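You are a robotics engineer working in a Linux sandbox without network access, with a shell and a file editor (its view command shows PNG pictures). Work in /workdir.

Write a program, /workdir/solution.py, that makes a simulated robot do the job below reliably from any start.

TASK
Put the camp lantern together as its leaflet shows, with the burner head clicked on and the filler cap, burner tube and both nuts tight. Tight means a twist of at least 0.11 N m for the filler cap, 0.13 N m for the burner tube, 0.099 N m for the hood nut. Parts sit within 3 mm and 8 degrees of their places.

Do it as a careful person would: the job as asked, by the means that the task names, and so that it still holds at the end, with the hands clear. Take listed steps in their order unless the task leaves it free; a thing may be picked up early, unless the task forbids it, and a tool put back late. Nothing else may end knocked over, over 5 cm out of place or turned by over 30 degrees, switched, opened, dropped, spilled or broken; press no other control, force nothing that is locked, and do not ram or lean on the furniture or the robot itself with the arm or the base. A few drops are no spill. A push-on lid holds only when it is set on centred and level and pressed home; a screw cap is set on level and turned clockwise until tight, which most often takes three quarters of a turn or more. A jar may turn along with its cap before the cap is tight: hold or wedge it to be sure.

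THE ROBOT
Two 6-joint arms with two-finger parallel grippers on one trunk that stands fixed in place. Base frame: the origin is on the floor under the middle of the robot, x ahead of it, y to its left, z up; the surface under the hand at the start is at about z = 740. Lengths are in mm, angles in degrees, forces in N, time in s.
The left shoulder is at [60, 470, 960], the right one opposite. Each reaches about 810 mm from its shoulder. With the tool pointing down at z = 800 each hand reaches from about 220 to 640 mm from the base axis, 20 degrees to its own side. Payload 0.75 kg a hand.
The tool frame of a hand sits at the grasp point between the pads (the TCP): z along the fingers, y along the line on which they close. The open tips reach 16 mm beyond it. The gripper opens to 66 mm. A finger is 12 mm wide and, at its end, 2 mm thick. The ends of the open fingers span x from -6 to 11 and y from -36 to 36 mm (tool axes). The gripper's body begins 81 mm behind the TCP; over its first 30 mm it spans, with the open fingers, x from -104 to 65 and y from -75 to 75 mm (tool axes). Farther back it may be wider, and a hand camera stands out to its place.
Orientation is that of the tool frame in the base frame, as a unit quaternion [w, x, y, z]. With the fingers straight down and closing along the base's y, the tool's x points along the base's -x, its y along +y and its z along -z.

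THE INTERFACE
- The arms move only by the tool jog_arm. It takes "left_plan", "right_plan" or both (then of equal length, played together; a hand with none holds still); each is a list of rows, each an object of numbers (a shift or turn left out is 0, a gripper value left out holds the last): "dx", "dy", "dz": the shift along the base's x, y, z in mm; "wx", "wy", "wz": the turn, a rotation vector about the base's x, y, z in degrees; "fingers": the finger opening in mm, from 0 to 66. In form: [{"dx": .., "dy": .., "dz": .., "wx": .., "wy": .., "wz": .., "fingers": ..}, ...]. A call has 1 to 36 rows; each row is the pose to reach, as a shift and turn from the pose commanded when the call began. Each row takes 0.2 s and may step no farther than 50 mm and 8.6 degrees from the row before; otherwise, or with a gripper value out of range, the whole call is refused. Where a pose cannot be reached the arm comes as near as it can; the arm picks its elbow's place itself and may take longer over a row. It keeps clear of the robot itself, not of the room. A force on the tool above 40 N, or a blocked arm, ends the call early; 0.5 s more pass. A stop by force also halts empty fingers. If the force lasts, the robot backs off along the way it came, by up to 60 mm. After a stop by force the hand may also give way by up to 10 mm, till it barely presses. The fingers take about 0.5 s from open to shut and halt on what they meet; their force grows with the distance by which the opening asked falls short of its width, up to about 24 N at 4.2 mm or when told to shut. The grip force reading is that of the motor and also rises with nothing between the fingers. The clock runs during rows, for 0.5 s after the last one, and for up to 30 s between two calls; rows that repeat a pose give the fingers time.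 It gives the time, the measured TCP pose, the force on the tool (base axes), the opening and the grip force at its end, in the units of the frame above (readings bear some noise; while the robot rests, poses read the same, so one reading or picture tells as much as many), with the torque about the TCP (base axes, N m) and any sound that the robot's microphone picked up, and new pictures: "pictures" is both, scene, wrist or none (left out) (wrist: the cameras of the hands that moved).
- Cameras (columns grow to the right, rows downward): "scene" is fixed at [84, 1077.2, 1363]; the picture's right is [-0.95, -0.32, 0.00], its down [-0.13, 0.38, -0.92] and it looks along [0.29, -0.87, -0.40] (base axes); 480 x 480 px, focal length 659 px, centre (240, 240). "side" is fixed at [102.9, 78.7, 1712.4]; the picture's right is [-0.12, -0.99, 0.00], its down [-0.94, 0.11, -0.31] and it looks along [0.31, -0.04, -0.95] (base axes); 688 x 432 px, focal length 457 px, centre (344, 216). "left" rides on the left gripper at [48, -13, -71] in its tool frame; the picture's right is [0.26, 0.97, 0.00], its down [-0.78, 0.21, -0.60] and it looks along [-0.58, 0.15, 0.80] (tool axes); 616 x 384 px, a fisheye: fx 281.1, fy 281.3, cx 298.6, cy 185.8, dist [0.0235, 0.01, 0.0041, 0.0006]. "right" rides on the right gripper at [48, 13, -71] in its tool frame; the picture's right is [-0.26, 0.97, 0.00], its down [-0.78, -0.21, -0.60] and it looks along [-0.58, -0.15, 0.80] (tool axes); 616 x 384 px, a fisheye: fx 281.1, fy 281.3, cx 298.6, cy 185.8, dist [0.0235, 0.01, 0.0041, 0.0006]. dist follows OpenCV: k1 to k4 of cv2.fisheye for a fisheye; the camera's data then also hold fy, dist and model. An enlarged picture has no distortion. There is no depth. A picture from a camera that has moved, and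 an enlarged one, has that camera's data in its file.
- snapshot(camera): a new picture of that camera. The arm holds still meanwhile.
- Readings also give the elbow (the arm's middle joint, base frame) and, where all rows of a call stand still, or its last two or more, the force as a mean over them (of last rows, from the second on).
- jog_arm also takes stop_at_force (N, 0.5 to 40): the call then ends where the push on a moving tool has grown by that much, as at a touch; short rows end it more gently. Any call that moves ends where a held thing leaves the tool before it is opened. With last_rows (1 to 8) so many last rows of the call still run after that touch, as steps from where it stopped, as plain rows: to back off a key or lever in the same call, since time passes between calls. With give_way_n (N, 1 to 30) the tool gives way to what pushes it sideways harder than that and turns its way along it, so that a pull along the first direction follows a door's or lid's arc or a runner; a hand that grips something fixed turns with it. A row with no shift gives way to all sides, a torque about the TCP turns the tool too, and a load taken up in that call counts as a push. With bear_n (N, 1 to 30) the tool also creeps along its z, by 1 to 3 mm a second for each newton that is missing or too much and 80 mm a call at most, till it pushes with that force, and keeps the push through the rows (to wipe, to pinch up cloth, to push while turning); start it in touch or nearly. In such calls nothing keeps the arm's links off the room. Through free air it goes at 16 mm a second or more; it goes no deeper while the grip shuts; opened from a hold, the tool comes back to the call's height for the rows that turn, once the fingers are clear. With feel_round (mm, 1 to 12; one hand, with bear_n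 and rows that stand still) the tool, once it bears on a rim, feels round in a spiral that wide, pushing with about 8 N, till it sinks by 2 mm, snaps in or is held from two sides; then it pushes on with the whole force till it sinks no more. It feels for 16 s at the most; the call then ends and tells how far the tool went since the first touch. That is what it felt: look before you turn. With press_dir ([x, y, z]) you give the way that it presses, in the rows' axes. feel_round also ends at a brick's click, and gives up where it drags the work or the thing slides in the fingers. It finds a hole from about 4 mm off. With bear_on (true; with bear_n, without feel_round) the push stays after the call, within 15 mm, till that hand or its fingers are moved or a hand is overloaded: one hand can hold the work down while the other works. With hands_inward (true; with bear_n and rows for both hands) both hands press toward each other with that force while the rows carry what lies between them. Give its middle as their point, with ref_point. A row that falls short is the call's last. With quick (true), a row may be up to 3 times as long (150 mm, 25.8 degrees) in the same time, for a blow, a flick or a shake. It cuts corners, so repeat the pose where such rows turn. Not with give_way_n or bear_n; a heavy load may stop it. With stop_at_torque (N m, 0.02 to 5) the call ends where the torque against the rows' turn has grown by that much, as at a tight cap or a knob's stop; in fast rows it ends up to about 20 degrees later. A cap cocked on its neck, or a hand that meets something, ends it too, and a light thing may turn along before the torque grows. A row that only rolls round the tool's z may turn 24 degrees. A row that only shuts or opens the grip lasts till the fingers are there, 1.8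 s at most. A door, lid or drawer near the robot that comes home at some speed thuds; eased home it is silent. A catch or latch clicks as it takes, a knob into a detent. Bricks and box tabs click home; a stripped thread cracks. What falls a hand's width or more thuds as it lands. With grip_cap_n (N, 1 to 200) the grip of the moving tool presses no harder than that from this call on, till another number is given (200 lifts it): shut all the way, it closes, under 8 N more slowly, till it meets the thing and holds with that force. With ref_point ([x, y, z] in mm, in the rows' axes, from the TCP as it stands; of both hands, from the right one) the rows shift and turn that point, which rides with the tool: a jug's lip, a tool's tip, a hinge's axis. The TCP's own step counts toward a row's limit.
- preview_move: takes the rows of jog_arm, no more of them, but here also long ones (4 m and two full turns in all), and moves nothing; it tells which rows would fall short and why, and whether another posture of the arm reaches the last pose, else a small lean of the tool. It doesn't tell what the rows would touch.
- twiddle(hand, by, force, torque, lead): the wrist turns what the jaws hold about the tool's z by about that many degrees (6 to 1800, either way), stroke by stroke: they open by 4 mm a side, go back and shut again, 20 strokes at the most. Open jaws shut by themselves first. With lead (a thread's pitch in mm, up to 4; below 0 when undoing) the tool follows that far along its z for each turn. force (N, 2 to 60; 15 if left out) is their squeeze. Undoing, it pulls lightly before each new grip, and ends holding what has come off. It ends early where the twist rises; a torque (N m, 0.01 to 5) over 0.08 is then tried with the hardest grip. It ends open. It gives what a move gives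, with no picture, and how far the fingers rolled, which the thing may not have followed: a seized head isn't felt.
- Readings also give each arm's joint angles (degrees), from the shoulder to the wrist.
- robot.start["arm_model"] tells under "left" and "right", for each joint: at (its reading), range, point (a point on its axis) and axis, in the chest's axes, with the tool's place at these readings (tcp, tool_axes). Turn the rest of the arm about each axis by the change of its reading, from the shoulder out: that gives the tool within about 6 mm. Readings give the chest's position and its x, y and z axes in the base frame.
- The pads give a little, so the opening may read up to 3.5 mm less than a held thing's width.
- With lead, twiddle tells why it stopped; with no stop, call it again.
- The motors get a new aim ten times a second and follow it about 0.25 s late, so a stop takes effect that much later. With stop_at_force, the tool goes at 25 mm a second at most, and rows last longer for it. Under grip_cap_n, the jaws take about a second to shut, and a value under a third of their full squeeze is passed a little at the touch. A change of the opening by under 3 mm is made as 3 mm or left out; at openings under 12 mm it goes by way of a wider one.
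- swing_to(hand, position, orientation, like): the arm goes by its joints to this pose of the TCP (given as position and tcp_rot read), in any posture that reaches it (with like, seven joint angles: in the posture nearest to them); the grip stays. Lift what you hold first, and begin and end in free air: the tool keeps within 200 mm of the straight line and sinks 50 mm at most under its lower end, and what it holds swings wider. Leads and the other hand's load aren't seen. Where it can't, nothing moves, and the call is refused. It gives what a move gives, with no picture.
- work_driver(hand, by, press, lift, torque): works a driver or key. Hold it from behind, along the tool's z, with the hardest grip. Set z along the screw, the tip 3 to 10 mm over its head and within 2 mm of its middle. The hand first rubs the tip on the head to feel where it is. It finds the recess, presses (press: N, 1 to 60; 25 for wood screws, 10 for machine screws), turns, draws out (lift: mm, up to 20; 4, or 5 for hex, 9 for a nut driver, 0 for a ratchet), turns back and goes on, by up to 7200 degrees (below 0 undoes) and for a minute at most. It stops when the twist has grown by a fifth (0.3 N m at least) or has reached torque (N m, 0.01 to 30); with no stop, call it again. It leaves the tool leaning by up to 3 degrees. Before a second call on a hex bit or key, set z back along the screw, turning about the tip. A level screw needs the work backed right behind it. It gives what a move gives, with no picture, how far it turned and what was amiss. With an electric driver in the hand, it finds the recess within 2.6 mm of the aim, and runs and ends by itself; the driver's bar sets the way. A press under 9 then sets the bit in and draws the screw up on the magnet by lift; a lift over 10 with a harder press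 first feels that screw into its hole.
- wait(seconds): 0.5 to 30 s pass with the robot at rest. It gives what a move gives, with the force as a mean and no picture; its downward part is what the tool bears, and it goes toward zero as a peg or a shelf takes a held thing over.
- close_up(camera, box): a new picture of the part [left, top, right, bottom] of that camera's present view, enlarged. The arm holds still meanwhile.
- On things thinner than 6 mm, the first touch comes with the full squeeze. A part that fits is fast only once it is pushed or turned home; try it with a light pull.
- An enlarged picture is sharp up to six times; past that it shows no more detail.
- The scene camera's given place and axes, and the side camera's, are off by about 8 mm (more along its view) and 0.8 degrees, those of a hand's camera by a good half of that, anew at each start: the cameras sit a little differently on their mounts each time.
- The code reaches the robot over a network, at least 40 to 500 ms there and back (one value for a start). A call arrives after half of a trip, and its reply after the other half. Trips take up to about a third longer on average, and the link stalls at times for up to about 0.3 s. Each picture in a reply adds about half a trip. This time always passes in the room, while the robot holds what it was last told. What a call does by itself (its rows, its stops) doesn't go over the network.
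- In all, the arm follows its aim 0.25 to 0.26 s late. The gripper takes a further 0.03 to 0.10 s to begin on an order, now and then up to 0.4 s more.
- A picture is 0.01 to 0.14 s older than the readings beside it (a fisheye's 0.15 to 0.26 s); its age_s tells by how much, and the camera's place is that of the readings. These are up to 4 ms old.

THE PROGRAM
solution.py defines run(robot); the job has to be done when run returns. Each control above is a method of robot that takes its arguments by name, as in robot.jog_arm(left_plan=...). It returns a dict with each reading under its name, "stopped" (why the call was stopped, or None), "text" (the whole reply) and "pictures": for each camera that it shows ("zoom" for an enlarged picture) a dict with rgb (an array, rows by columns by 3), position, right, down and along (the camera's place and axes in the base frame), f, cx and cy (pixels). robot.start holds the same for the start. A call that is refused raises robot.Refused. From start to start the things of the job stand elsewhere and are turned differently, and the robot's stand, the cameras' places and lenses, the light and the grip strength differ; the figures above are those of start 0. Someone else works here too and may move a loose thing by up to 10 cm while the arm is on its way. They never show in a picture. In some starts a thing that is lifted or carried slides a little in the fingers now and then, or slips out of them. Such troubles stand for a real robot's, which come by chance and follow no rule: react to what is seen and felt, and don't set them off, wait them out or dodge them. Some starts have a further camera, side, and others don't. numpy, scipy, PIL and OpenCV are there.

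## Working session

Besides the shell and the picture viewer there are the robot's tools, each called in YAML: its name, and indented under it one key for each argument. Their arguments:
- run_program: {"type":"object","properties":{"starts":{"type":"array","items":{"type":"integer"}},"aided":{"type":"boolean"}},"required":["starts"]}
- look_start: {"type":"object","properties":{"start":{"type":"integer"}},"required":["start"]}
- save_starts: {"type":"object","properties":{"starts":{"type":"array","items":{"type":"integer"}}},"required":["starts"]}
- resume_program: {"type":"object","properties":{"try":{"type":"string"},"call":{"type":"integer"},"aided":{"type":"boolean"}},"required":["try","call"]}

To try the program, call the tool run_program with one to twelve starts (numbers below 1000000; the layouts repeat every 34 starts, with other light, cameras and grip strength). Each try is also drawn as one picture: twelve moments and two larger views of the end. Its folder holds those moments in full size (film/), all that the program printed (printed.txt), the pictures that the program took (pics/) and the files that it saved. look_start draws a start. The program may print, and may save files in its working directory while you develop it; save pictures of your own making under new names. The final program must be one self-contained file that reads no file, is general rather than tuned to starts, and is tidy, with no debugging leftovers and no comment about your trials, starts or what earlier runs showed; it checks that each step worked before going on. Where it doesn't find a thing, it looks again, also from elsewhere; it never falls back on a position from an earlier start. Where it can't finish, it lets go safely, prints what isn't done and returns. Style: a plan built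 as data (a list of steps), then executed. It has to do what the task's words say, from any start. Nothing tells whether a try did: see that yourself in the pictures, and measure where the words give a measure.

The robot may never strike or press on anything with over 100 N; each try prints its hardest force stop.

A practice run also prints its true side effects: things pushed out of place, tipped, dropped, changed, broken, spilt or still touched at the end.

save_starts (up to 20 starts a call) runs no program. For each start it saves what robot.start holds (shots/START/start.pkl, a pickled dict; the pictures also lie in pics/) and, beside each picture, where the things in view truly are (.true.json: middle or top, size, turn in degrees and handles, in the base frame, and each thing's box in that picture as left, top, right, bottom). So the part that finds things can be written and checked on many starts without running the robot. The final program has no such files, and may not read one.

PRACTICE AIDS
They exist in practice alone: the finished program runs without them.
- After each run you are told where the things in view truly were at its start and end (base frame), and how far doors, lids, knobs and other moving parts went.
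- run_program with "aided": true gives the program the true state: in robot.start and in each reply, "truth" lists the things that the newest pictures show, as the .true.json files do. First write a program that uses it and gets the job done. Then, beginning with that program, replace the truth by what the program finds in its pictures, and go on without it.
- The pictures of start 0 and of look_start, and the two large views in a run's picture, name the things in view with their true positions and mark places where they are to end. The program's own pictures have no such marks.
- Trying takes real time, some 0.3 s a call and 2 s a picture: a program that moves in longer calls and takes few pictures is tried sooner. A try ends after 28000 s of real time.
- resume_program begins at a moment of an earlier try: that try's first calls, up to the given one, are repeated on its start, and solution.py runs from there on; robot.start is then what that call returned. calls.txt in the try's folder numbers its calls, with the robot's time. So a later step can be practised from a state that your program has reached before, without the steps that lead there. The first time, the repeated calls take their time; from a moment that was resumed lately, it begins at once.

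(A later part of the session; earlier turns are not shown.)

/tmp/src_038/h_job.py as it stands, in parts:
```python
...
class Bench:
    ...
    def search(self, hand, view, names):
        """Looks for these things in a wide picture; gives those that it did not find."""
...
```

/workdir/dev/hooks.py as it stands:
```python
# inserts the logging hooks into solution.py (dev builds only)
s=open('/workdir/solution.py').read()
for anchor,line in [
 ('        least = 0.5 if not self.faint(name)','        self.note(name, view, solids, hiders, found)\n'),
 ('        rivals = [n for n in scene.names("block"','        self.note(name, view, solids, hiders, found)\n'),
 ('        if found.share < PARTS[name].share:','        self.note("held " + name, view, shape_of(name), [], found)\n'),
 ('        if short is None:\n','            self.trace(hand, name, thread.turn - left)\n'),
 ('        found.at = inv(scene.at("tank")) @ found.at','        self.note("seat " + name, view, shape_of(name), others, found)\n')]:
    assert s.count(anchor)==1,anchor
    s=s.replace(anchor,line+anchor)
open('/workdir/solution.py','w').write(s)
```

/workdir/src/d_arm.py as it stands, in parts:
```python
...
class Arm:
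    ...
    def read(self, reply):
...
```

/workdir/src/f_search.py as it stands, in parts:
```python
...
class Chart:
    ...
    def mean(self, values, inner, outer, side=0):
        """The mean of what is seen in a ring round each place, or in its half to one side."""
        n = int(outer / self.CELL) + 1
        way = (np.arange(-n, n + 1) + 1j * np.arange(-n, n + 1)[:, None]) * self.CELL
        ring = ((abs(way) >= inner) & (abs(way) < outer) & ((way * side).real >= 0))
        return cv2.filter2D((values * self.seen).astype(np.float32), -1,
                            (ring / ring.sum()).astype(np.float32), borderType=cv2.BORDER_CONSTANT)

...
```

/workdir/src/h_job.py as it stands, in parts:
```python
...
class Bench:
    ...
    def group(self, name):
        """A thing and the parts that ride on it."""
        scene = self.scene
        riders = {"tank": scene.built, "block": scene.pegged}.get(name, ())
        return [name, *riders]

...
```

```bash
cd /workdir; cat > dev/fr.py <<'EOF'
import sys,re,glob; sys.path.insert(0,'/workdir/dev')
from lib import *
for d in sorted(glob.glob('/workdir/runs/044_start*')):
    txt=open(d+'/replies.txt').read().split('--- ')[1:]; prev={}; out={}
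    for t in txt:
        if 'jog_arm' not in t[:30]: continue
        side='left' if 'left_plan' in t[:60] else 'right'
        g=lambda k:eval(re.search(side+'_'+k+r': (.*)',t).group(1))
        w,*xyz=g('tcp_rot'); R=Rotation.from_quat([*xyz,w]).as_matrix(); q=np.array(g('joint angles')); tw=-np.array(g('torque'))@R[:,2]
        if side in prev:
            dq=q-prev[side]
            if abs(dq[-1])>30 and abs(dq[:-1]).max()<3: out.setdefault((side[0],g('grip_force')>5,int(np.sign(dq[-1]))),[]).append(tw)
        prev[side]=q
    print(d[-3:],' | '.join(f"{k[0]} {'held' if k[1] else 'open'} {k[2]:+d} n{len(v)} {np.mean(v):.3f}+-{np.std(v):.3f}" for k,v in sorted(out.items()) if len(v)>5))
EOF
python3 dev/fr.py
```

```text
160 l open +1 n90 -0.010+-0.022 | l held -1 n81 0.038+-0.020
161 l open +1 n90 -0.021+-0.030 | l held -1 n81 0.031+-0.025
162 l open +1 n91 -0.017+-0.030 | l held -1 n81 0.039+-0.032
163 l open +1 n89 -0.020+-0.028 | l held -1 n81 0.044+-0.024
164 l open +1 n90 -0.006+-0.024 | l held -1 n81 0.040+-0.026
165 l open +1 n91 -0.015+-0.027 | l held -1 n81 0.039+-0.024
166 l open +1 n90 -0.024+-0.025 | l held -1 n81 0.033+-0.027
167 l open +1 n88 -0.016+-0.031 | l held -1 n81 0.049+-0.023
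168 l open +1 n97 -0.014+-0.027 | l held -1 n81 0.036+-0.023
169 l open +1 n91 -0.019+-0.026 | l held -1 n81 0.041+-0.022
170 l open +1 n88 -0.017+-0.024 | l held -1 n81 0.038+-0.026
171 l open +1 n88 -0.013+-0.024 | l held -1 n81 0.040+-0.028
```

```bash
cd /workdir; for d in runs/0[2-4]*_start*; do [ -f $d/out.txt ] && grep -oE "grip 0 -> 1[0-9]\S* \S+" $d/out.txt | awk '{print $5}' | sort -n | awk '{a[NR]=$1} END{if(NR>5)printf "%d ",a[int(NR/2)]}'; done; echo; sed -n '/screw on the second nut/,/tighten the first/p' runs/044_start160/out.txt | grep -vE "offsets|grip|   to " | cut -c1-150 | head -130
```

```text
30 32 33 26 33 33 33 33 27 30 33 27 33 24 28 30 31 27 29 25 27 25 33 32 27 28 32 27 32 33 32 22 32 32 33 25 33 28 32 27 32 33 33 33 32 32 26 26 29 33 33 23 28 33 28 
[1403 2289s] ========= screw on the second nut
[1403 2289s] CHECKPOINT nut2
[1403 2289s] take nut 2 left lean 0 at [380.59 133.12]
[1407 2296s] look block share 0.78 n 204 at [344.08 129.44 739.58] 5.0  step [ 1.1   0.24 -0.42  0.29 -0.76 -1.04] w 0.68 
[1409 2299s] look nut 2 share 0.77 n 207 at [380.19 132.15 766.9 ] 5.3  step [-0.16 -0.07 -0.1   0.03  0.06  0.02] w 0.70 
[1412 2303s] look block share 0.79 n 207 at [342.85 128.39 739.77] 5.3  step [ 0.31 -0.32 -0.23  0.05 -0.07 -0.  ] w 0.72 
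[1414 2305s] look nut 2 share 0.77 n 218 at [379.97 132.35 766.97] 5.3  step [-0.11  0.01 -0.03 -0.   -0.01  0.  ] w 0.70 
[1416 2309s] alight [ 0.5 -0.7 -0. ] [ 0.  -0.2 -0.2]
[1420 2314s] look held nut 2 share 0.88 n 144 at [381.96 131.93 791.13] 5.2  step  w 0.81 
[1420 2314s] held nut 2 [ 0.78  0.43 17.26] [  0.35  -0.5  -57.3 ]
[1423 2323s] look tank share 0.77 n 651 at [523.53 181.05 740.09] -30.2  step [-5.28  6.3   0.07  0.71  1.25 -0.5 ] w 0.69 
[1425 2327s] look held nut 2 share 0.89 n 144 at [514.05 138.54 935.54] 109.5  step  w 0.85 
[1425 2327s] held nut 2 [ 0.69  0.48 17.59] [  0.15  -0.48 -57.3 ]
[1428 2332s] look tank share 0.79 n 637 at [530.92 176.31 740.27] -30.2  step [-0.09  0.07  0.27  0.09  0.05 -0.04] w 0.71 
[1450 2358s] look held nut 2 share 0.92 n 148 at [512.32 141.54 897.56] 108.7  step  w 0.85 
[1450 2358s] held nut 2 [ 0.65  0.58 17.3 ] [  0.7    0.43 -57.29]
[1454 2364s] look tank share 0.80 n 498 at [533.28 168.9  739.85] -24.6  step [ 2.01 -6.99 -0.15 -0.19  0.05  5.69] w 0.73 
[1458 2373s] alight [ 0.5 -0.3  9.5] [-0.7 -1.3 -0.3]
[1460 2378s] turned 110 twist 0.08 lag 0.67 Fz 4.3 tips [ 2.36 -1.27  4.5 ]
[1464 2385s] look tank share 0.68 n 502 at [529.97 164.79 739.91] -26.8  step [-2.87 -4.12 -0.09 -0.24  0.08 -2.39] w 0.58 
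[1470 2396s] alight [0.4 0.5 7.4] [-0.4 -0.6  0.2]
[1472 2402s] turned 220 twist 0.02 lag 0.46 Fz 0.4 tips [-3.99 -2.07  3.68]
[1476 2409s] look tank share 0.72 n 473 at [525.91 164.03 739.81] -29.1  step [-3.56 -0.89 -0.19 -0.16  0.07 -2.66] w 0.64 
[1484 2421s] alight [ 0.6 -0.   2.9] [-0.6 -0.4  0.4]
[1486 2427s] turned 330 twist 0.04 lag 0.23 Fz 1.1 tips [ 0.26  0.23 10.19]
[1490 2434s] look tank share 0.87 n 529 at [524.24 163.65 740.11] -29.5  step [-0.89 -0.17  0.11 -0.16 -0.02 -1.04] w 0.80 
[1495 2443s] alight [ 0.2 -0.3  1.5] [ 0.2 -0.3 -0.3]
[1497 2449s] turned 440 twist 0.04 lag 0.06 Fz -0.3 tips [ 1.37  0.06 13.62]
[1501 2456s] look tank share 0.86 n 519 at [524.16 164.26 739.92] -29.6  step [-0.16  0.04 -0.08 -0.07  0.04  0.1 ] w 0.79 
[1509 2468s] alight [-0.6  0.5  2.7] [-0.4 -0.   0.4]
[1511 2474s] turned 550 twist 0.05 lag 0.56 Fz 9.4 tips [ 1.37  0.08 11.9 ]
[1515 2481s] look tank share 0.85 n 549 at [524.18 164.14 740.04] -30.0  step [-0.14 -0.24  0.04 -0.04  0.03 -0.36] w 0.79 
[1519 2488s] alight [0.6 0.2 4.3] [-0.4 -0.4 -0. ]
[1521 2494s] turned 660 twist 0.00 lag 0.23 Fz 1.4 tips [-2.16 -0.47  7.25]
[1525 2501s] look tank share 0.83 n 492 at [521.9  164.73 739.84] -33.2  step [-2.28  0.46 -0.16  0.05  0.06 -3.19] w 0.76 
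[1528 2508s] alight [-0.2 -0.  -0.3] [-0.2 -0.2  0.4]
[1530 2513s] turned 770 twist 0.01 lag 0.01 Fz 7.7 tips [ 2.47 -1.11 15.85]
[1534 2520s] look tank share 0.81 n 545 at [521.95 163.5  740.03] -31.7  step [-0.25 -1.01  0.03 -0.12 -0.01  1.52] w 0.77 
[1537 2526s] alight [ 0.  -0.7 -0. ] [-0.7 -0.3 -0. ]
[1539 2532s] turned 880 twist 0.03 lag 0.59 Fz 0.5 tips [ 1.53 -0.01 15.96]
[1543 2539s] look tank share 0.80 n 575 at [522.38 163.46 740.09] -31.5  step [ 0.37 -0.27  0.09 -0.12 -0.02  0.33] w 0.76 
[1544 2542s] alight [0.4 0.3 0.6] [-0.9 -0.5  0.2]
[1546 2547s] turned 990 twist 0.01 lag 0.91 Fz 12.6 tips [ 1.3   0.   14.35]
[1550 2554s] look tank share 0.77 n 552 at [522.32 163.81 740.03] -32.4  step [-0.17 -0.03  0.03 -0.07  0.03 -0.68] w 0.72 
[1555 2563s] alight [-0.5  0.1  4.6] [ 0.3  0.3 -0.1]
[1557 2568s] turned 1100 twist 0.04 lag 0.35 Fz -1.6 tips [-5.44 -1.47  5.72]
[1561 2575s] look tank share 0.79 n 473 at [513.74 164.27 740.  ] -39.5  step [-8.53  0.44  0.   -0.04 -0.01 -7.16] w 0.73 
[1565 2583s] alight [-0.   0.4 -0.9] [-0.3 -0.5 -0. ]
[1567 2588s] turned 1210 twist 0.05 lag 0.51 Fz 2.5 tips [ 0.54 -0.96 16.27]
[1571 2595s] look tank share 0.81 n 533 at [513.71 164.34 739.94] -39.1  step [ 0.03 -0.14 -0.06  0.07 -0.    0.34] w 0.74 
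[1573 2599s] alight [-0.6  0.3  2.3] [-0.2 -1.2 -0.2]
[1575 2605s] turned 1320 twist 0.02 lag 0.29 Fz 0.5 tips [ 1.17 -0.49 13.65]
[1579 2612s] look tank share 0.81 n 533 at [513.91 163.75 740.  ] -38.4  step [ 0.18 -0.39 -0.    0.04 -0.02  0.64] w 0.75 
[1585 2622s] alight [0.2 0.1 2.7] [-0.5 -0.  -0.1]
[1587 2627s] turned 1430 twist 0.05 lag 0.41 Fz -0.2 tips [-5.19 -1.41  6.64]
[1591 2634s] look tank share 0.77 n 483 at [508.03 163.81 740.05] -44.4  step [-5.9   0.14  0.05 -0.   -0.03 -5.99] w 0.71 
[1599 2647s] alight [-0.7 -0.3  1.6] [-0.4 -0.1  0.3]
[1601 2653s] turned 1540 twist 0.03 lag 0.37 Fz 5.8 tips [-1.61 -1.05 13.58]
[1605 2659s] look tank share 0.77 n 520 at [505.25 164.46 739.81] -47.3  step [-2.75  0.45 -0.19  0.08  0.05 -2.88] w 0.71 
[1613 2672s] alight [-0.   0.1  1.3] [-0.2 -0.2  0.5]
[1615 2677s] turned 1650 twist 0.01 lag 0.09 Fz 1.3 tips [ 1.61 -0.73 13.89]
[1619 2684s] look tank share 0.78 n 518 at [506.05 163.51 739.89] -47.0  step [ 0.5  -0.72 -0.11  0.06  0.06  0.23] w 0.73 
[1623 2692s] alight [0.1 0.5 1.1] [ 0.3 -0.1  0.1]
[1625 2697s] turned 1760 twist 0.06 lag 0.39 Fz -1.0 tips [ 0.99 -0.36 14.98]
[1629 2704s] look tank share 0.78 n 522 at [506.11 163.09 740.  ] -46.8  step [-0.12 -0.22 -0.   -0.   -0.02  0.18] w 0.73 
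[1631 2708s] alight [ 0.2 -0.6  2.6] [ 0.  -1.  -0.1]
[1633 2714s] turned 1870 twist 0.02 lag 0.47 Fz 1.5 tips [ 0.37 -0.61 12.76]
[1637 2720s] look tank share 0.77 n 523 at [505.82 163.28 740.  ] -47.0  step [-0.26  0.18  0.    0.01  0.   -0.15] w 0.70 
[1643 2731s] alight [0.4 0.1 0.7] [-0.  -0.   0.5]
[1645 2736s] turned 1980 twist 0.01 lag 0.27 Fz 4.7 tips [ 0.32 -2.42 14.25]
[1649 2743s] look tank share 0.78 n 529 at [505.68 161.76 740.  ] -46.1  step [-0.17 -1.48 -0.   -0.02 -0.03  0.85] w 0.74 
[1657 2756s] alight [ 0.1 -1.4 -0.2] [ 0.3 -0.3 -0.4]
[1659 2761s] turned 2080 twist 0.03 lag 0.35 Fz -0.4 tips [-0.92 -1.21 15.22]
[1660 2762s] turned 2090 twist 0.02 lag 0.13 Fz 4.7 tips [-0.77 -1.46 15.11]
[1664 2769s] look tank share 0.80 n 508 at [502.79 161.39 740.06] -49.7  step [-2.87 -0.45  0.06  0.03 -0.02 -3.54] w 0.76 
[1668 2776s] alight [-0.1 -0.2  2.4] [ 0.2 -0.3  0.2]
[1670 2779s] turned 2102 twist 0.01 lag 0.00 Fz 4.6 tips [ 0.09  0.43 13.03]
[1671 2781s] turned 2114 twist 0.02 lag 0.18 Fz 4.4 tips [ 0.35  1.02 13.16]
[1672 2782s] turned 2126 twist 0.02 lag -0.04 Fz 5.6 tips [ 0.55  1.07 13.18]
[1673 2784s] turned 2138 twist 0.05 lag 0.17 Fz 9.6 tips [ 0.78  1.14 13.1 ]
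[1674 2785s] turned 2150 twist 0.07 lag 0.22 Fz 3.2 tips [ 0.85  1.06 13.12]
[1675 2786s] turned 2162 twist 0.00 lag -0.04 Fz 3.2 tips [ 1.03  0.94 13.03]
[1676 2788s] turned 2174 twist 0.05 lag -0.02 Fz 2.8 tips [ 1.23  0.53 13.  ]
[1677 2789s] turned 2186 twist 0.02 lag 0.06 Fz 12.4 tips [ 1.44  0.47 12.8 ]
[1678 2791s] turned 2198 twist 0.02 lag 0.16 Fz 5.0 tips [ 1.46  0.2  12.81]
[1682 2797s] look tank share 0.82 n 497 at [502.8  161.48 740.06] -49.9  step [-0.05  0.05  0.06  0.06 -0.05 -0.19] w 0.76 
[1686 2805s] alight [-0.5 -0.2  2.3] [-0.3 -0.2 -0.2]
[1688 2808s] turned 2210 twist 0.04 lag 0.15 Fz 5.2 tips [ 0.01  0.25 12.82]
[1689 2809s] turned 2222 twist 0.03 lag 0.19 Fz 7.6 tips [ 0.13  0.39 12.81]
[1690 2811s] turned 2234 twist 0.06 lag 0.37 Fz 9.1 tips [ 0.29  0.52 12.71]
[1691 2812s] turned 2246 twist 0.15 lag 0.63 Fz 7.3 tips [ 0.44  0.52 12.71]
[1692 2813s] turned 2251 twist 0.11 lag 0.43 Fz 5.0 tips [ 0.51  0.54 12.7 ]
[1693 2814s] turned 2256 twist 0.18 lag 0.82 Fz 5.8 tips [ 0.42  0.46 12.39]
[1694 2816s] turned 2261 twist 0.22 lag 0.72 Fz 5.2 tips [ 0.46  0.4  12.38]
[1698 2821s] look tank share 0.65 n 708 at [506.74 162.16 739.58] -49.2  step [ 3.9   0.57 -0.42  0.22 -0.18  0.6 ] w 0.59 
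[1700 2824s] look seat nut 2 share 0.82 n 197 at [476.05 137.98 892.34] -49.9  step  w 0.77 
[1700 2824s] SEAT nut 2 [-1.82 -0.71 -1.66] tilt [-0.91 -1.08] yaw -0.5 share 0.82
[1700 2824s] ========= tighten the first nut
```

```bash
cd /workdir; cat > dev/al.py <<'EOF'
import re,glob,sys,collections,numpy as np
S=collections.defaultdict(list)
for d in sorted(sum((glob.glob(f'/workdir/runs/{r}_*') for r in sys.argv[1:]),[])):
    n=collections.Counter()
    for sec in open(d+'/out.txt').read().split('========= ')[1:]:
        t=sec.split('\n')[0]; z=[float(m.split()[2]) for m in re.findall(r'alight \[(.*?)\]',sec)]
        S[t,'first']+=z[:1]; S[t,'re']+=z[1:]; n[t[-6:]]+=sum(v>5 for v in z)
    print(d[-3:],+n)
for k,v in S.items():
    if v: print(k,len(v),np.percentile(v,[0,5,50,80,95,100]).round(1))
EOF
python3 dev/al.py 041 044; python3 - <<'EOF'
import re
t=open('/workdir/runs/044_start160/replies.txt').read().split('--- ')[1:]
for x in t:
    n=int(x.split()[0])
    if 1450<=n<=1472 or 1547<=n<=1557:
        g=lambda k:re.search('left_'+k+r': (.*)',x)
        if g('position') and 'jog' in x[:20]: print(x.split('\n')[0][:40],g('position')[1],g('joint angles')[1],g('contact_force')[1],g('finger_gap')[1])
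EOF
```

```text
138 Counter({'nd nut': 1})
139 Counter()
140 Counter()
141 Counter({'nd nut': 2})
142 Counter({'nd nut': 2, 'er cap': 1, 'st nut': 1})
143 Counter({'nd nut': 2})
144 Counter({'nd nut': 2})
145 Counter({'nd nut': 1})
146 Counter({'nd nut': 2})
147 Counter()
148 Counter({'nd nut': 2})
149 Counter()
160 Counter({'nd nut': 2, 'r tube': 1})
161 Counter()
162 Counter()
163 Counter({'nd nut': 1})
164 Counter({'nd nut': 2})
165 Counter({'nd nut': 3})
166 Counter({'nd nut': 1})
167 Counter({'nd nut': 3, 'r tube': 1})
168 Counter()
169 Counter()
170 Counter({'st nut': 1})
171 Counter({'nd nut': 1})
('slide the tank within reach', 'first') 24 [-1.1 -1.  -0.2  1.9  4.   4.5]
('slide the tank within reach', 're') 45 [-1.3 -0.8  0.8  3.   4.1  4.5]
('screw on the filler cap', 'first') 24 [-1.3 -1.1 -0.2  0.4  1.2  1.6]
('screw on the filler cap', 're') 306 [-1.5 -0.9  1.4  2.5  3.5  6.3]
('put in the pump plunger', 'first') 24 [-1.  -0.9  0.2  1.4  1.6  2. ]
('put in the pump plunger', 're') 1 [1.5 1.5 1.5 1.5 1.5 1.5]
('put on the collar', 'first') 24 [-1.3 -1.2 -0.4  0.4  1.8  2.4]
('put on the frame', 'first') 23 [-1.2 -1.  -0.4  0.1  0.4  1.1]
('put on the frame', 're') 2 [-0.4 -0.4 -0.2  0.   0.1  0.1]
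('screw on the burner tube', 'first') 23 [-1.2 -1.1 -0.2  1.   2.8  3.4]
('screw on the burner tube', 're') 805 [-2.  -0.9  1.5  2.4  3.3  5.3]
('click on the burner head', 'first') 23 [-1.2 -1.1 -0.2  1.8  3.   3.5]
('put on the mantle', 'first') 23 [-1.3 -1.3  0.2  0.7  2.6  4.3]
('put on the globe', 'first') 23 [-1.3 -1.2 -0.1  1.   2.5  2.9]
('put on the globe', 're') 5 [-0.5 -0.5  0.4  1.3  2.6  3. ]
('put on the hood', 'first') 23 [-1.4 -1.1 -0.3  0.6  1.2  1.6]
('put on the hood', 're') 5 [-1.3 -1.1  0.2  0.6  1.1  1.2]
('run down the first nut', 'first') 23 [-1.  -0.9  0.4  1.6  2.1  3. ]
('run down the first nut', 're') 460 [-1.3 -0.9  1.   2.3  3.4  5.1]
('screw on the second nut', 'first') 23 [-1.1 -1.   0.5  1.4  5.   5.9]
('screw on the second nut', 're') 498 [-1.4 -1.   1.1  2.8  4.7 13.1]
('tighten the first nut', 'first') 23 [-1.2 -1.   0.5  1.5  2.1  3. ]
('tighten the first nut', 're') 40 [-1.3 -1.   1.8  3.   3.5  9.4]
('tighten the second nut', 'first') 23 [-1.  -0.6  0.9  2.6  4.8  6.4]
('tighten the second nut', 're') 23 [-2.2 -1.   3.   6.   8.8  9.4]
1451 jog_arm {'left_plan': 3} [519.0, 150.5, 931.9] [34.5, 49.0, 0.0, 37.3, 1.1, 95.3, 93.0] [-14.5, 8.6, -3.3] 25.4
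1452 jog_arm {'left_plan': 9} [518.0, 150.3, 928.6] [34.4, 49.2, 0.0, 37.5, 1.4, 95.3, 148.3] [3.5, -4.6, 4.3] 25.8
1455 jog_arm {'left_plan': 6} [524.0, 146.9, 940.3] [34.6, 51.1, 0.0, 31.7, 0.7, 98.1, 154.7] [-13.7, 10.2, -4.0] 25.4
1456 jog_arm {'left_plan': 6} [516.0, 138.5, 934.2] [35.7, 51.0, 0.0, 33.0, 0.9, 97.5, 155.1] [14.0, -9.7, 2.0] 25.4
1457 jog_arm {'left_plan': 2} [515.9, 138.6, 924.4] [35.7, 52.6, 0.0, 32.0, 0.9, 98.2, 155.4] [-14.3, 9.9, -3.7] 25.4
1458 jog_arm {'left_plan': 2} [516.0, 139.9, 920.1] [35.5, 52.6, 0.0, 32.6, 1.1, 97.8, 155.2] [4.0, -2.9, 3.1] 25.4
1459 jog_arm {'left_plan': 3, 'grip_cap_ [519.0, 139.7, 919.2] [35.3, 53.3, 0.0, 31.6, 1.1, 97.8, 155.1] [5.7, -3.2, 6.3] 14.8
1460 jog_arm {'left_plan': 16} [518.1, 137.7, 918.3] [35.4, 52.6, 0.0, 33.1, 1.5, 96.5, 45.8] [-5.2, 3.6, 4.3] 14.6
1461 jog_arm {'left_plan': 3} [519.1, 137.3, 915.7] [35.4, 52.4, 0.0, 33.9, 1.6, 95.5, 45.5] [6.0, -4.3, 2.5] 25.7
1462 jog_arm {'left_plan': 16} [518.9, 137.8, 914.4] [35.3, 52.9, 0.0, 33.2, 1.7, 96.2, 154.8] [-15.8, 10.9, -4.6] 25.7
1465 jog_arm {'left_plan': 7} [513.4, 139.2, 914.6] [35.8, 52.9, 0.0, 33.2, 1.0, 97.7, 153.1] [23.1, -15.9, -4.7] 25.4
1466 jog_arm {'left_plan': 7} [512.7, 134.0, 954.5] [36.3, 48.6, 0.0, 33.7, 0.8, 97.1, 152.9] [11.4, -7.8, 0.0] 25.7
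1467 jog_arm {'left_plan': 3} [509.5, 135.3, 932.5] [36.3, 50.8, 0.0, 33.7, 1.0, 97.8, 153.0] [2.2, -1.9, 3.1] 25.7
1468 jog_arm {'left_plan': 2} [511.5, 136.6, 929.3] [36.1, 51.1, 0.0, 33.7, 0.9, 97.5, 153.0] [-4.0, 2.0, 1.7] 25.8
1469 jog_arm {'left_plan': 2} [511.6, 136.6, 929.1] [36.1, 51.1, 0.0, 33.7, 0.9, 97.5, 153.0] [-5.6, 2.9, 0.5] 25.8
1470 jog_arm {'left_plan': 2} [512.0, 135.9, 922.0] [36.1, 51.1, 0.0, 35.1, 1.1, 96.0, 152.8] [5.1, -4.6, 3.3] 25.8
1471 jog_arm {'left_plan': 3, 'grip_cap_ [509.2, 135.8, 918.4] [36.1, 51.2, 0.0, 35.8, 1.6, 96.1, 152.9] [0.6, -2.7, 0.3] 14.6
1472 jog_arm {'left_plan': 16} [508.4, 136.3, 917.5] [35.9, 51.7, 0.0, 35.0, 2.1, 97.0, 43.2] [-16.3, 10.2, 0.4] 14.4
1547 jog_arm {'left_plan': 3} [503.8, 135.7, 925.6] [36.6, 48.9, 0.0, 38.7, 1.3, 95.1, 39.1] [6.3, -4.4, 2.9] 26.4
1548 jog_arm {'left_plan': 15} [504.1, 136.5, 920.9] [36.6, 48.9, 0.0, 39.6, 0.9, 94.2, 148.1] [7.2, -4.5, 2.1] 26.4
1551 jog_arm {'left_plan': 6} [503.2, 134.5, 935.0] [36.6, 47.4, 0.0, 39.6, 1.4, 94.4, 147.8] [4.6, -3.8, -2.2] 26.4
1552 jog_arm {'left_plan': 4} [502.2, 136.6, 934.0] [36.5, 46.4, 0.0, 41.6, 1.4, 93.2, 147.7] [14.4, -10.9, 2.1] 26.4
1553 jog_arm {'left_plan': 2} [501.2, 138.9, 925.7] [36.4, 46.3, 0.0, 43.4, 1.4, 92.1, 147.5] [4.8, -4.3, 3.6] 26.4
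1554 jog_arm {'left_plan': 2} [501.8, 138.6, 927.1] [36.4, 46.3, 0.0, 43.2, 1.4, 92.1, 147.5] [-2.2, 1.5, -0.8] 26.4
1555 jog_arm {'left_plan': 2} [502.9, 136.8, 923.3] [36.5, 46.3, 0.0, 43.9, 1.4, 90.8, 147.5] [11.2, -6.7, 2.2] 26.4
1556 jog_arm {'left_plan': 3, 'grip_cap_ [500.2, 139.1, 918.3] [36.5, 46.3, 0.0, 44.9, 1.2, 90.8, 147.3] [5.8, -3.5, 0.9] 14.4
1557 jog_arm {'left_plan': 16} [497.5, 138.3, 918.1] [36.5, 46.7, 0.0, 44.2, 1.9, 92.1, 37.9] [-12.8, 10.3, -1.6] 14.3
```

```bash
cd /workdir; sed -i 's/ w (\\S+)/()/' dev/yw.py; python3 dev/yw.py $(seq -f "%03g" 28 41) | cut -c1-120 | grep -v "^(" | awk '{print}' | head -70;  python3 dev/yw.py $(seq -f "%03g" 28 41) | grep "^("
```

```text
rt1   [208 4 0.24 925 [7.62, -2.41] -10.71 
rt1 nut 1  [1147  0.56 421 [2.11, 2.48] 7.48 
rt1 nut 1  [1174  0.48 397 [1.99, 0.6] -4.5 
rt1 nut 1  [1187  0.13 483 [-3.92, 6.57] 9.86 
rt1 nut 2  [1215  0.16 339 [8.42, -14.14] 5.35 
rt0 the filler cap  [263 4 0.32 741 [8.83, -1.24] -9.85 
rt1 the filler cap  [257 3 0.76 821 [13.08, -2.06] -14.87 
rt1 the filler cap  [271 4 0.25 792 [5.36, 1.07] 0.76 
t23 t on the frame CHECK [527 8 0.80 326 [0.04, 0.36] -4.21 
t23 he burner tube  [1019  0.71 529 [0.05, 0.76] -19.32 
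t23 he burner tube  [1036  0.72 553 [3.54, 1.86] -19.75 
t23 he burner tube  [1052  0.75 549 [2.3, -0.5] -20.18 
t23 he burner tube  [1069  0.76 423 [1.88, -5.04] -20.68 
t23 he burner tube  [1078  0.62 913 [1.09, 1.38] 4.9 
t23 he burner tube  [1091  0.71 536 [-0.55, 0.02] -5.45 
t23 he burner tube  [1110  0.78 313 [5.4, 7.54] -19.73 
t23 he burner tube  [1129  0.73 471 [0.47, -0.5] -14.73 
t23 he burner tube  [1145  0.73 357 [-0.49, -1.08] -18.49 
t23 he burner tube  [1168  0.81 350 [1.41, -1.91] -19.14 
t23 he burner tube  [1191  0.66 935 [-0.37, -1.01] -11.64 
t23 he burner tube  [1227  0.79 344 [2.61, -1.91] -13.68 
rt4 the filler cap  [360 5 0.31 714 [-0.37, 5.76] 0.13 
100 the second nut  [1467  0.23 231 [-0.86, -5.62] 2.58 
100 the second nut  [1469  0.25 207 [-0.78, -5.8] 3.8 
100 the second nut  [1481  0.29 1379 [41.85, 21.18] 108.38 
100 the second nut  [1487  0.22 574 [11.55, 40.27] -102.39 
100 the second nut  [1489  0.29 419 [-42.12, 66.5] -125.29 
100 the second nut  [1491  0.58 648 [1.47, -6.62] -30.43 
100 the second nut  [1494  0.26 233 [-1.06, -10.98] 4.8 
100 the second nut  [1496  0.26 198 [-3.77, -5.13] 7.85 
100 the second nut  [1504  0.21 1047 [-84.37, 60.86] 19.85 
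100 the second nut  [1510  0.27 1135 [43.17, 36.09] 23.17 
100 the second nut  [1516  0.24 574 [19.77, 29.53] -96.03 
100 the second nut  [1518  0.68 413 [-68.7, 74.99] -29.34 
100 the second nut  [1521  0.27 211 [-3.11, -8.84] 6.6 
100 the second nut  [1523  0.34 178 [-2.6, -3.53] 1.32 
100 the second nut  [1535  0.27 1176 [46.51, 32.25] 37.44 
100 the second nut  [1541  0.25 627 [21.12, 8.68] -96.71 
100 the second nut  [1543  0.28 486 [-37.74, 20.45] -9.38 
100 the second nut  [1545  0.60 626 [-1.15, -4.67] -29.33 
100 the second nut  [1548  0.29 208 [-2.11, -9.02] 6.74 
100 the second nut  [1550  0.41 161 [-1.42, -5.05] 2.65 
100 the second nut  [1555  0.27 206 [-1.45, -3.5] 3.85 
102  the first nut  [1117  0.69 195 [0.69, 2.36] 3.83 
102  the first nut  [1504  0.47 369 [-2.03, 0.42] -3.53 
102  the first nut  [1524  0.46 382 [0.6, 0.32] -1.17 
102  the first nut  [1545  0.21 321 [17.4, 1.5] 3.61 
105 t on the frame  [356 4 0.78 264 [-5.47, 7.96] -3.61 
105 t on the frame CHECK [402 5 0.80 214 [-2.49, 1.34] -3.58 
106 t on the frame CHECK [480 6 0.83 240 [-0.39, 1.73] -5.38 
106 the second nut  [1879  0.25 274 [8.72, -10.55] -5.11 
106 the second nut  [1881  0.28 249 [8.86, -10.7] -5.37 
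106 the second nut  [1894  0.28 1602 [13.17, 21.12] 110.0 
106 the second nut  [1900  0.31 395 [16.61, 85.12] -3.77 
106 the second nut  [1902  0.62 527 [0.1, -1.64] -50.53 
106 the second nut  [1906  0.26 233 [2.46, -4.18] -0.19 
106 the second nut  [1908  0.24 220 [2.56, -13.01] 23.5 
106 the second nut  [1921  0.28 1583 [31.26, 21.88] 110.33 
106 the second nut  [1927  0.28 464 [17.56, 41.67] 165.96 
106 the second nut  [1929  0.62 519 [0.26, -2.14] -50.73 
106 the second nut  [1933  0.26 271 [2.64, -12.01] 4.7 
106 the second nut  [1935  0.27 254 [2.8, -11.69] 3.47 
108  the first nut  [1229  0.67 599 [4.27, 0.25] -5.6 
108  the first nut  [1321  0.66 560 [3.04, -0.42] -3.6 
108  the first nut  [1401  0.51 233 [1.14, 0.19] 1.07 
108  the first nut  [1453  0.50 200 [3.79, -6.37] 13.76 
108  the first nut  [1473  0.44 192 [1.19, -8.06] -3.83 
108  the first nut  [1496  0.50 232 [-2.91, 9.24] -14.9 
108  the first nut  [1499  0.49 242 [0.3, -2.08] 2.64 
108  the first nut  [1511  0.49 199 [0.89, -3.79] 7.44 
('', False) 13 [0.24 0.48 0.7 ] [824. 832. 865.]
('cap', False) 14 [0.67 0.68 0.74] [662. 677. 794.]
('cap', True) 1 [0.56 0.56 0.56] [888. 888. 888.]
('plunger', False) 2 [0.75 0.75 0.76] [678. 680. 698.]
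('plunger', True) 1 [0.77 0.77 0.77] [927. 927. 927.]
('collar', False) 3 [0.64 0.64 0.65] [613. 622. 698.]
('collar', True) 1 [0.63 0.63 0.63] [1194. 1194. 1194.]
('frame', False) 9 [0.75 0.76 0.78] [381. 385. 410.]
('frame', True) 3 [0.59 0.59 0.61] [846. 848. 864.]
('tube', False) 15 [0.66 0.67 0.71] [621. 643. 661.]
('tube', True) 1 [0.68 0.68 0.68] [879. 879. 879.]
('head', False) 2 [0.67 0.67 0.68] [865. 868. 896.]
('head', True) 1 [0.65 0.65 0.65] [1062. 1062. 1062.]
('mantle', False) 2 [0.58 0.58 0.58] [990. 990. 992.]
('mantle', True) 1 [0.6 0.6 0.6] [1140. 1140. 1140.]
('globe', False) 3 [0.58 0.58 0.62] [1084. 1110. 1339.]
('globe', True) 1 [0.62 0.62 0.62] [1224. 1224. 1224.]
('hood', False) 2 [0.62 0.63 0.68] [468. 468. 473.]
('hood', True) 1 [0.6 0.6 0.6] [695. 695. 695.]
('nut 1', False) 6 [0.13 0.22 0.55] [387. 390. 452.]
('nut 2', False) 1 [0.16 0.16 0.16] [339. 339. 339.]
('screw on the filler cap', False) 552 [0.25 0.67 0.77] [453. 562. 702.]
('screw on the filler cap', True) 34 [0.57 0.64 0.73] [584. 635. 718.]
('put in the pump plunger', False) 70 [0.67 0.7  0.76] [504. 521. 618.]
('put in the pump plunger', True) 35 [0.63 0.64 0.71] [593. 605. 663.]
('put on the collar', False) 64 [0.58 0.6  0.72] [475. 524. 636.]
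('put on the collar', True) 32 [0.64 0.66 0.72] [518. 535. 672.]
('put on the frame', False) 97 [0.41 0.66 0.75] [102. 211. 327.]
('put on the frame', True) 32 [0.73 0.74 0.81] [132. 184. 296.]
('screw on the burner tube', False) 631 [0.62 0.72 0.8 ] [313. 382. 650.]
('screw on the burner tube', True) 58 [0.69 0.71 0.79] [347. 363. 612.]
('click on the burner head', False) 58 [0.69 0.7  0.78] [727. 758. 878.]
('click on the burner head', True) 29 [0.72 0.72 0.79] [914. 926. 974.]
('put on the mantle', False) 54 [0.66 0.67 0.76] [361. 541. 865.]
('put on the mantle', True) 27 [0.68 0.7  0.78] [489. 516. 781.]
('put on the globe', False) 91 [0.56 0.6  0.7 ] [ 351.  703. 1132.]
('put on the globe', True) 28 [0.59 0.62 0.69] [ 580.  861. 1176.]
('put on the hood', False) 57 [0.56 0.57 0.69] [ 23. 130. 387.]
('put on the hood', True) 45 [0.44 0.52 0.7 ] [ 71.  73. 249.]
('screw on the first nut', False) 145 [0.21 0.47 0.68] [155. 199. 573.]
('screw on the first nut', True) 2 [0.55 0.55 0.56] [733. 735. 748.]
('screw on the second nut', False) 402 [0.21 0.28 0.69] [143. 188. 403.]
('run down the first nut', False) 330 [0.68 0.72 0.77] [535. 563. 605.]
('run down the first nut', True) 15 [0.69 0.69 0.74] [589. 593. 628.]
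('screw on the second nut', True) 17 [0.57 0.58 0.73] [127. 140. 255.]
('tighten the first nut', False) 57 [0.61 0.66 0.74] [186. 229. 660.]
('tighten the first nut', True) 15 [0.64 0.66 0.76] [129. 459. 628.]
('tighten the second nut', False) 45 [0.54 0.59 0.73] [199. 237. 773.]
('tighten the second nut', True) 15 [0.6  0.6  0.71] [261. 278. 726.]
```

```bash
cd /workdir; ls; ls src dev; cat dev/build.sh; wc -l src/*
```

```text
__pycache__
dev
pics
runs
shots
solution.py
src
start0
dev:
al.py
an1.py
an2.py
an3.py
an4.py
b1.py
ba.py
base.py
blob.py
build.sh
c1.py
ck.py
d1.py
d2.py
d3.py
d4.py
d5.py
d6.py
debug.py
e1.py
e2.py
e3.py
e4.py
e5.py
e6.py
e7.py
e8.py
ed.py
f1.py
f2.py
fl.py
fr.py
gate.py
h1.py
hooks.py
kin.py
layouts.py
lib.py
ls.py
m.png
m1.png
m2.png
mont.py
n1.py
o.sh
p1.py
p2.py
p3.py
plot.py
q.sh
rep.py
s1.py
s2.py
s3.py
s4.py
s5.py
s6.py
seat.py
shapes0.py
smoke.py
sol_041.py.txt
sol_044.py.txt
sum.sh
t1.py
t2.py
t3.py
t4.py
t5.py
t6.py
t7.py
t8.py
t_drop.py
tr1.py
tr2.py
tw.py
tw2.py
tw3.py
v1.py
v2.py
w1.py
w2.py
x1.py
x2.py
x3.py
x4.py
yw.py

src:
a_head.py
b_vision.py
c_shapes.py
d_arm.py
e_hand.py
f_search.py
g_scene.py
h_job.py
i_build.py
#!/bin/bash
# build.sh [extra files]: src/*.py (+ extras) -> solution.py
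cd /workdir; cat src/*.py "$@" > solution.py; [ $# -gt 0 ] && python3 dev/hooks.py; python3 -m py_compile solution.py && wc -l solution.py
   86 src/a_head.py
  394 src/b_vision.py
  146 src/c_shapes.py
  214 src/d_arm.py
  112 src/e_hand.py
   88 src/f_search.py
  361 src/g_scene.py
  342 src/h_job.py
  292 src/i_build.py
 2035 total
```

```bash
cd /workdir; cat src/i_build.py
```

```text
# ------------------------------------------------------ putting it together

# Offsets at which a part that stands on a rim is tried, in turn.
SEEK = [radius * spin("z", 360 * k / count)[:2, 0]
        for radius, count in ((0, 1), (1.2, 6), (2.3, 8)) for k in range(count)]


class Assembly(Bench):
    """The steps of the job.  Each goes on from the state that it finds."""

    def __init__(self, robot):
        super().__init__(robot)
        self.rehearsed = None

    def holder(self, name):
        return next((hand for hand in self.hands if hand.holds == name), None)

    def place_of(self, name):
        return (self.scene.at("tank") @ self.scene.seat(name))[:2, 3]

    def fetch(self, name):
        """Takes a part in a grip in which it can be set on."""
        if self.holder(name) or name in self.scene.built:
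            return
        hand, grip = self.bring_near(name)
        if PARTS[name].blinds:
            self.rehearse(hand, name, grip)
        self.take(hand, name, grip)

    def best_seat(self, hand, name, grip):
        return max(ways_to_seat(self.scene, hand, name, grip), key=lambda way: way[0])[1]

    def over(self, seat, height):
        """The pose of a part whose foot is at a height over its seat on the tank."""
        return self.scene.at("tank") @ pose((0, 0, height - seat[2, 3])) @ seat

    def rehearse(self, hand, name, grip):
        """Measures the rods with the empty hand, from where it will hold a part over them."""
        seat = self.best_seat(hand, name, grip)
        hand.grip(opening(name, grip))
        for height in hover_of(name) + 20, PARTS[name].gates[0] + 8:
            self.travel(hand, self.over(seat, height) @ grip)
            self.see_again(hand, "tank", 15)
        self.see_rods(hand)
        self.rehearsed = hand.offsets, hand.doubt, hand.learnt_at

    def see_rods(self, hand):
        found = self.see_seat(hand, "frame")
        if found.share > 0.5:
            x, y, _ = apply(found.at, (0, 0, length_of("frame")))
            self.scene.built["frame"] = upright((x, y, PARTS["frame"].seat[2]), yaw_of(found.at))

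    def feed(self, hand, name, gate):
        """Lowers the held part through a narrow place, feeling round if it stands on the rim."""
        place, through = self.place_of(name), gate - PARTS[name].depth
        if self.sink(hand, place, through):
            return True
        return any(self.lower(hand, place + offset, gate - 5.5) <= through
                   for offset in np.repeat(SEEK, 2, 0))

    def set_on(self, name):
        """Brings the held part over its seat and down onto it."""
        scene, part, hand = self.scene, PARTS[name], self.holder(name)
        if name in scene.built:
            return
        if part.blinds:
            hand.offsets, hand.doubt, hand.learnt_at = self.rehearsed
        seat = self.best_seat(hand, name, inv(hand.held))
        askew = pose(turn=(0, 0, part.keyed * (0, 2.5, -2.5)[self.tries % 3]))

        def tool(height):
            return self.over(seat, height) @ askew @ inv(hand.held)

        self.travel(hand, tool(hover_of(name)))
        if not part.blinds:
            self.see_again(hand, "tank", 12)
        hand.snapped = False
        for gate in part.gates:
            self.see_load(hand)
            hand.line(tool(gate + 11), 6)
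            if not part.blinds:
                self.look(hand, "tank", 3)
            hand.line(tool(gate + 5), 3)
            if not self.feed(hand, name, gate) and not part.clicks:
                raise Trouble(f"the {name} does not go in")
        rest = seat[2, 3] + (part.thread.travel if part.thread else 0)
        if self.height(hand) > rest + 12:
            hand.line(tool(rest + 5), 3, loaded=True)
        self.sink(hand, self.place_of(name), rest - 3)
        if part.clicks:
            self.click(hand, name)
        elif self.height(hand) > rest + 2.5:
            self.sink(hand, self.place_of(name), rest + 1, lead=9)
        self.see_load(hand)
        if self.height(hand) > rest + 4.5 or tilt_of(hand.tool @ hand.held) > 6:
            raise Trouble(f"the {name} does not go down")
        scene.built[name] = pose((0, 0, rest - seat[2, 3])) @ seat

    def click(self, hand, name):
        """Presses the held part down, harder and harder, till it is heard to snap home."""
        for force in (12, 16, 20, 24, 28, 32):
            if not hand.snapped:
                self.lower(hand, self.place_of(name), self.height(hand) - force / hand.STIFFNESS)
        if not hand.snapped:
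            raise Trouble(f"the {name} does not click on")

    def turning_hand(self, name):
        """The hand that holds a part on the tank; it takes hold of it if none does."""
        if not self.holder(name):
            scene, grip = self.scene, grip_pose(name, 0, 0)
            _, seat, hand = max(((*way, hand) for hand in self.hands
                                 for way in ways_to_seat(scene, hand, name, grip)),
                                key=lambda way: way[0])
            scene.built[name] = pose((0, 0, scene.built[name][2, 3] - seat[2, 3])) @ seat
            self.reach_for(hand, name, grip)
            hand.holds, hand.held = name, inv(grip)
        return self.holder(name)

    def regrip(self, hand, name, heading, by_sight):
        """Opens the fingers, turns them back to a heading and takes hold of the part again."""
        scene, grip = self.scene, grip_pose(name, heading, 0)

        def target():
            return upright(scene.at(name)[:3, 3], yaw_of(scene.at("tank"))) @ grip

        hand.grip(opening(name, grip, 10))
        hand.holds = None
        hand.roll(hand.angles(target())[5] - hand.q[5])
        if by_sight:
            self.see_again(hand, "tank", 6)
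        hand.alight(target(), TIPS)
        self.close_on(hand, name, grip)
        hand.holds, hand.held = name, inv(hand.tool) @ scene.at(name)

    def screw(self, name, short=None):
        """Turns a part that is set on till it is tight, or so many degrees short of its seat:
        in long strokes at first, and then in short steps, with the tank pressed down, till it
        has resisted for several of them."""
        scene, part, hand = self.scene, PARTS[name], self.turning_hand(name)
        thread, pitch = part.thread, part.thread.travel / part.thread.turn
        first = 90 * np.sign(yaw_of(inv(scene.at("tank")) @ hand.tool)) + thread.stroke
        left, unseen, room, excess = (scene.built[name][2, 3] - part.seat[2]) / pitch, np.inf, 0, 0
        while excess < 0.18 and (short is None or left > short + 1):
            if left < -thread.turn / 3:
                raise Trouble(f"the {name} does not get tight")
            if room < 5:
                by_sight = unseen > 80 or excess > 0
                self.regrip(hand, name, first, by_sight)
                unseen, room = 0 if by_sight else unseen, 2 * thread.stroke
            step = min(5 if excess > 0.01 else max(left - (short or 70), 12), room)
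            hand.roll(step, 5 if step < 13 else 1)
            excess = max(excess + np.clip(hand.twist() - thread.tight - 0.01, -0.01, 0.07), 0)
            left, unseen, room = left - step, unseen + step, room - step
            scene.built[name][2, 3] = part.seat[2] + max(left, 0) * pitch
        if short is None:
            scene.built[name] = scene.seat(name)

    def run_down(self, name):
        """Turns a nut down to the hood; a single tight nut would lever the hood up."""
        self.screw(name, short=50)

    def see_tank_without(self, hand, name):
        """Measures the tank by all that is on it but one part."""
        if not (self.look(hand, "tank", 8, swing=10, unsure=name)
                or self.look(hand, "tank", 30, swing=60, unsure=name)):
            raise Lost("tank")

    def see_seat(self, hand, name):
        """Measures how a part sits on the tank; gives the fit of its pose there."""
        scene = self.scene
        view = self.close_view(hand, name, apply(scene.at(name), skin_of(name)), 9)
        others = [scene.placed(n) for n in scene.names(name)]
        doubt = spread(0.6, 0.6, 4, 1.5, 1.5, 2 if PARTS[name].keyed else 0.1)
        found = fit(view, shape_of(name), scene.at(name), doubt, 6, others, middle_of(name))
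        found.at = inv(scene.at("tank")) @ found.at
        return found

    def check(self, name):
        """Lets go of a part and makes sure by sight that it sits where it belongs.
        One that does not is left to be screwed farther down, or to be taken again."""
        scene, part, hand = self.scene, PARTS[name], self.holder(name)
        if hand:
            self.let_go(hand, 9)
        else:
            hand = min(self.hands, key=lambda h: h.resting)
        self.see_tank_without(hand, name)
        found = self.see_seat(hand, name)
        off = found.at[:3, 3] - scene.seat(name)[:3, 3]
        if found.share < part.share:
            raise Trouble(f"cannot see the {name} in its place")
        if norm(off[:2]) > 2.8 or abs(off[2]) > (3 if part.thread else 2) or tilt_of(found.at) > 5:
            if not part.thread and not part.clicks:
                scene.remove(name)
                scene.put(name, scene.at("tank") @ found.at)
            raise Trouble(f"the {name} does not sit in its place")
        if part.keyed:
            scene.built[name] = flat(found.at, part.seat[2])
        if name == "tube":
            self.see_tank_without(hand, "frame")
            self.see_rods(hand)

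    def get_free(self):
        """Takes the hands up, away from the work; they keep only what is loose."""
        for hand in self.hands:
            if not hand.resting:
                if hand.holds in self.scene.built or hand.gap < 8:
                    hand.holds = None
                if not hand.holds:
                    hand.grip(min(hand.gap + 10, 66))
                if hand.tool[2, 3] < TABLE + 230:
                    self.lift(hand, 40, 8)

    def recover(self, trouble):
        """Gets the hands free again and finds what is lost or has been dropped."""
        scene, sought = self.scene, []
        self.get_free()
        if isinstance(trouble, Lost):
            name = trouble.name
            sought = [name] if name == "tank" else ["block"] if name in scene.pegged else []
            if name != "tank":
                if self.tries > 1:
                    scene.doubted.append(apply(scene.at(name), middle_of(name)))
                scene.remove(name)
        self.find(sought + [n for n in scene.last if n not in scene.names() and not self.holder(n)])

    def put_back(self):
        """Leaves a part that is still held where it was taken from."""
        self.get_free()
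        for hand in self.hands:
            if hand.holds:
                self.put_down(hand, self.scene.last[hand.holds])

    def withdraw(self):
        for hand in self.hands:
            self.rest(hand)


# ---------------------------------------------------------------- the plan

PUT_ON = (Assembly.fetch, Assembly.set_on, Assembly.check)
SCREW_ON = (Assembly.fetch, Assembly.set_on, Assembly.screw, Assembly.check)
RUN_DOWN = (Assembly.fetch, Assembly.set_on, Assembly.run_down, Assembly.check)
TIGHTEN = (Assembly.screw, Assembly.check)

# What each step does, its actions, and the thing that they are done to.
PLAN = [
    ("find the parts", (Assembly.survey,)),
    ("slide the tank within reach", (Assembly.slide_tank,)),
    ("screw on the filler cap", SCREW_ON, "cap"),
    ("put in the pump plunger", PUT_ON, "plunger"),
    ("put on the collar", PUT_ON, "collar"),
    ("put on the frame", PUT_ON, "frame"),
    ("screw on the burner tube", SCREW_ON, "tube"),
    ("click on the burner head", PUT_ON, "head"),
    ("put on the mantle", PUT_ON, "mantle"),
    ("put on the globe", PUT_ON, "globe"),
    ("put on the hood", PUT_ON, "hood"),
    ("run down the first nut", RUN_DOWN, "nut 1"),
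    ("screw on the second nut", SCREW_ON, "nut 2"),
    ("tighten the first nut", TIGHTEN, "nut 1"),
    ("tighten the second nut", TIGHTEN, "nut 2"),
    ("take the hands away", (Assembly.withdraw,)),
]
GIVE_UP = [("put the part back", (Assembly.put_back,)), PLAN[-1]]


def carry_out(job, title, actions, *thing):
    """Does one step, with up to five more tries; tells whether it is done."""
    trouble = None
    for job.tries in range(6):
        try:
            if trouble:
                job.recover(trouble)
            for action in actions:
                action(job, *thing)
            return True
        except (Trouble, job.robot.Refused) as error:
            trouble = error
            print(f"{title}: {error}")
    return False


def run(robot):
    job = Assembly(robot)
    for k, step in enumerate(PLAN):
        if not carry_out(job, *step):
            print("Not done: " + "; ".join(title for title, *_ in PLAN[k:]))
            for rest in GIVE_UP:
                carry_out(job, *rest)
            return
```

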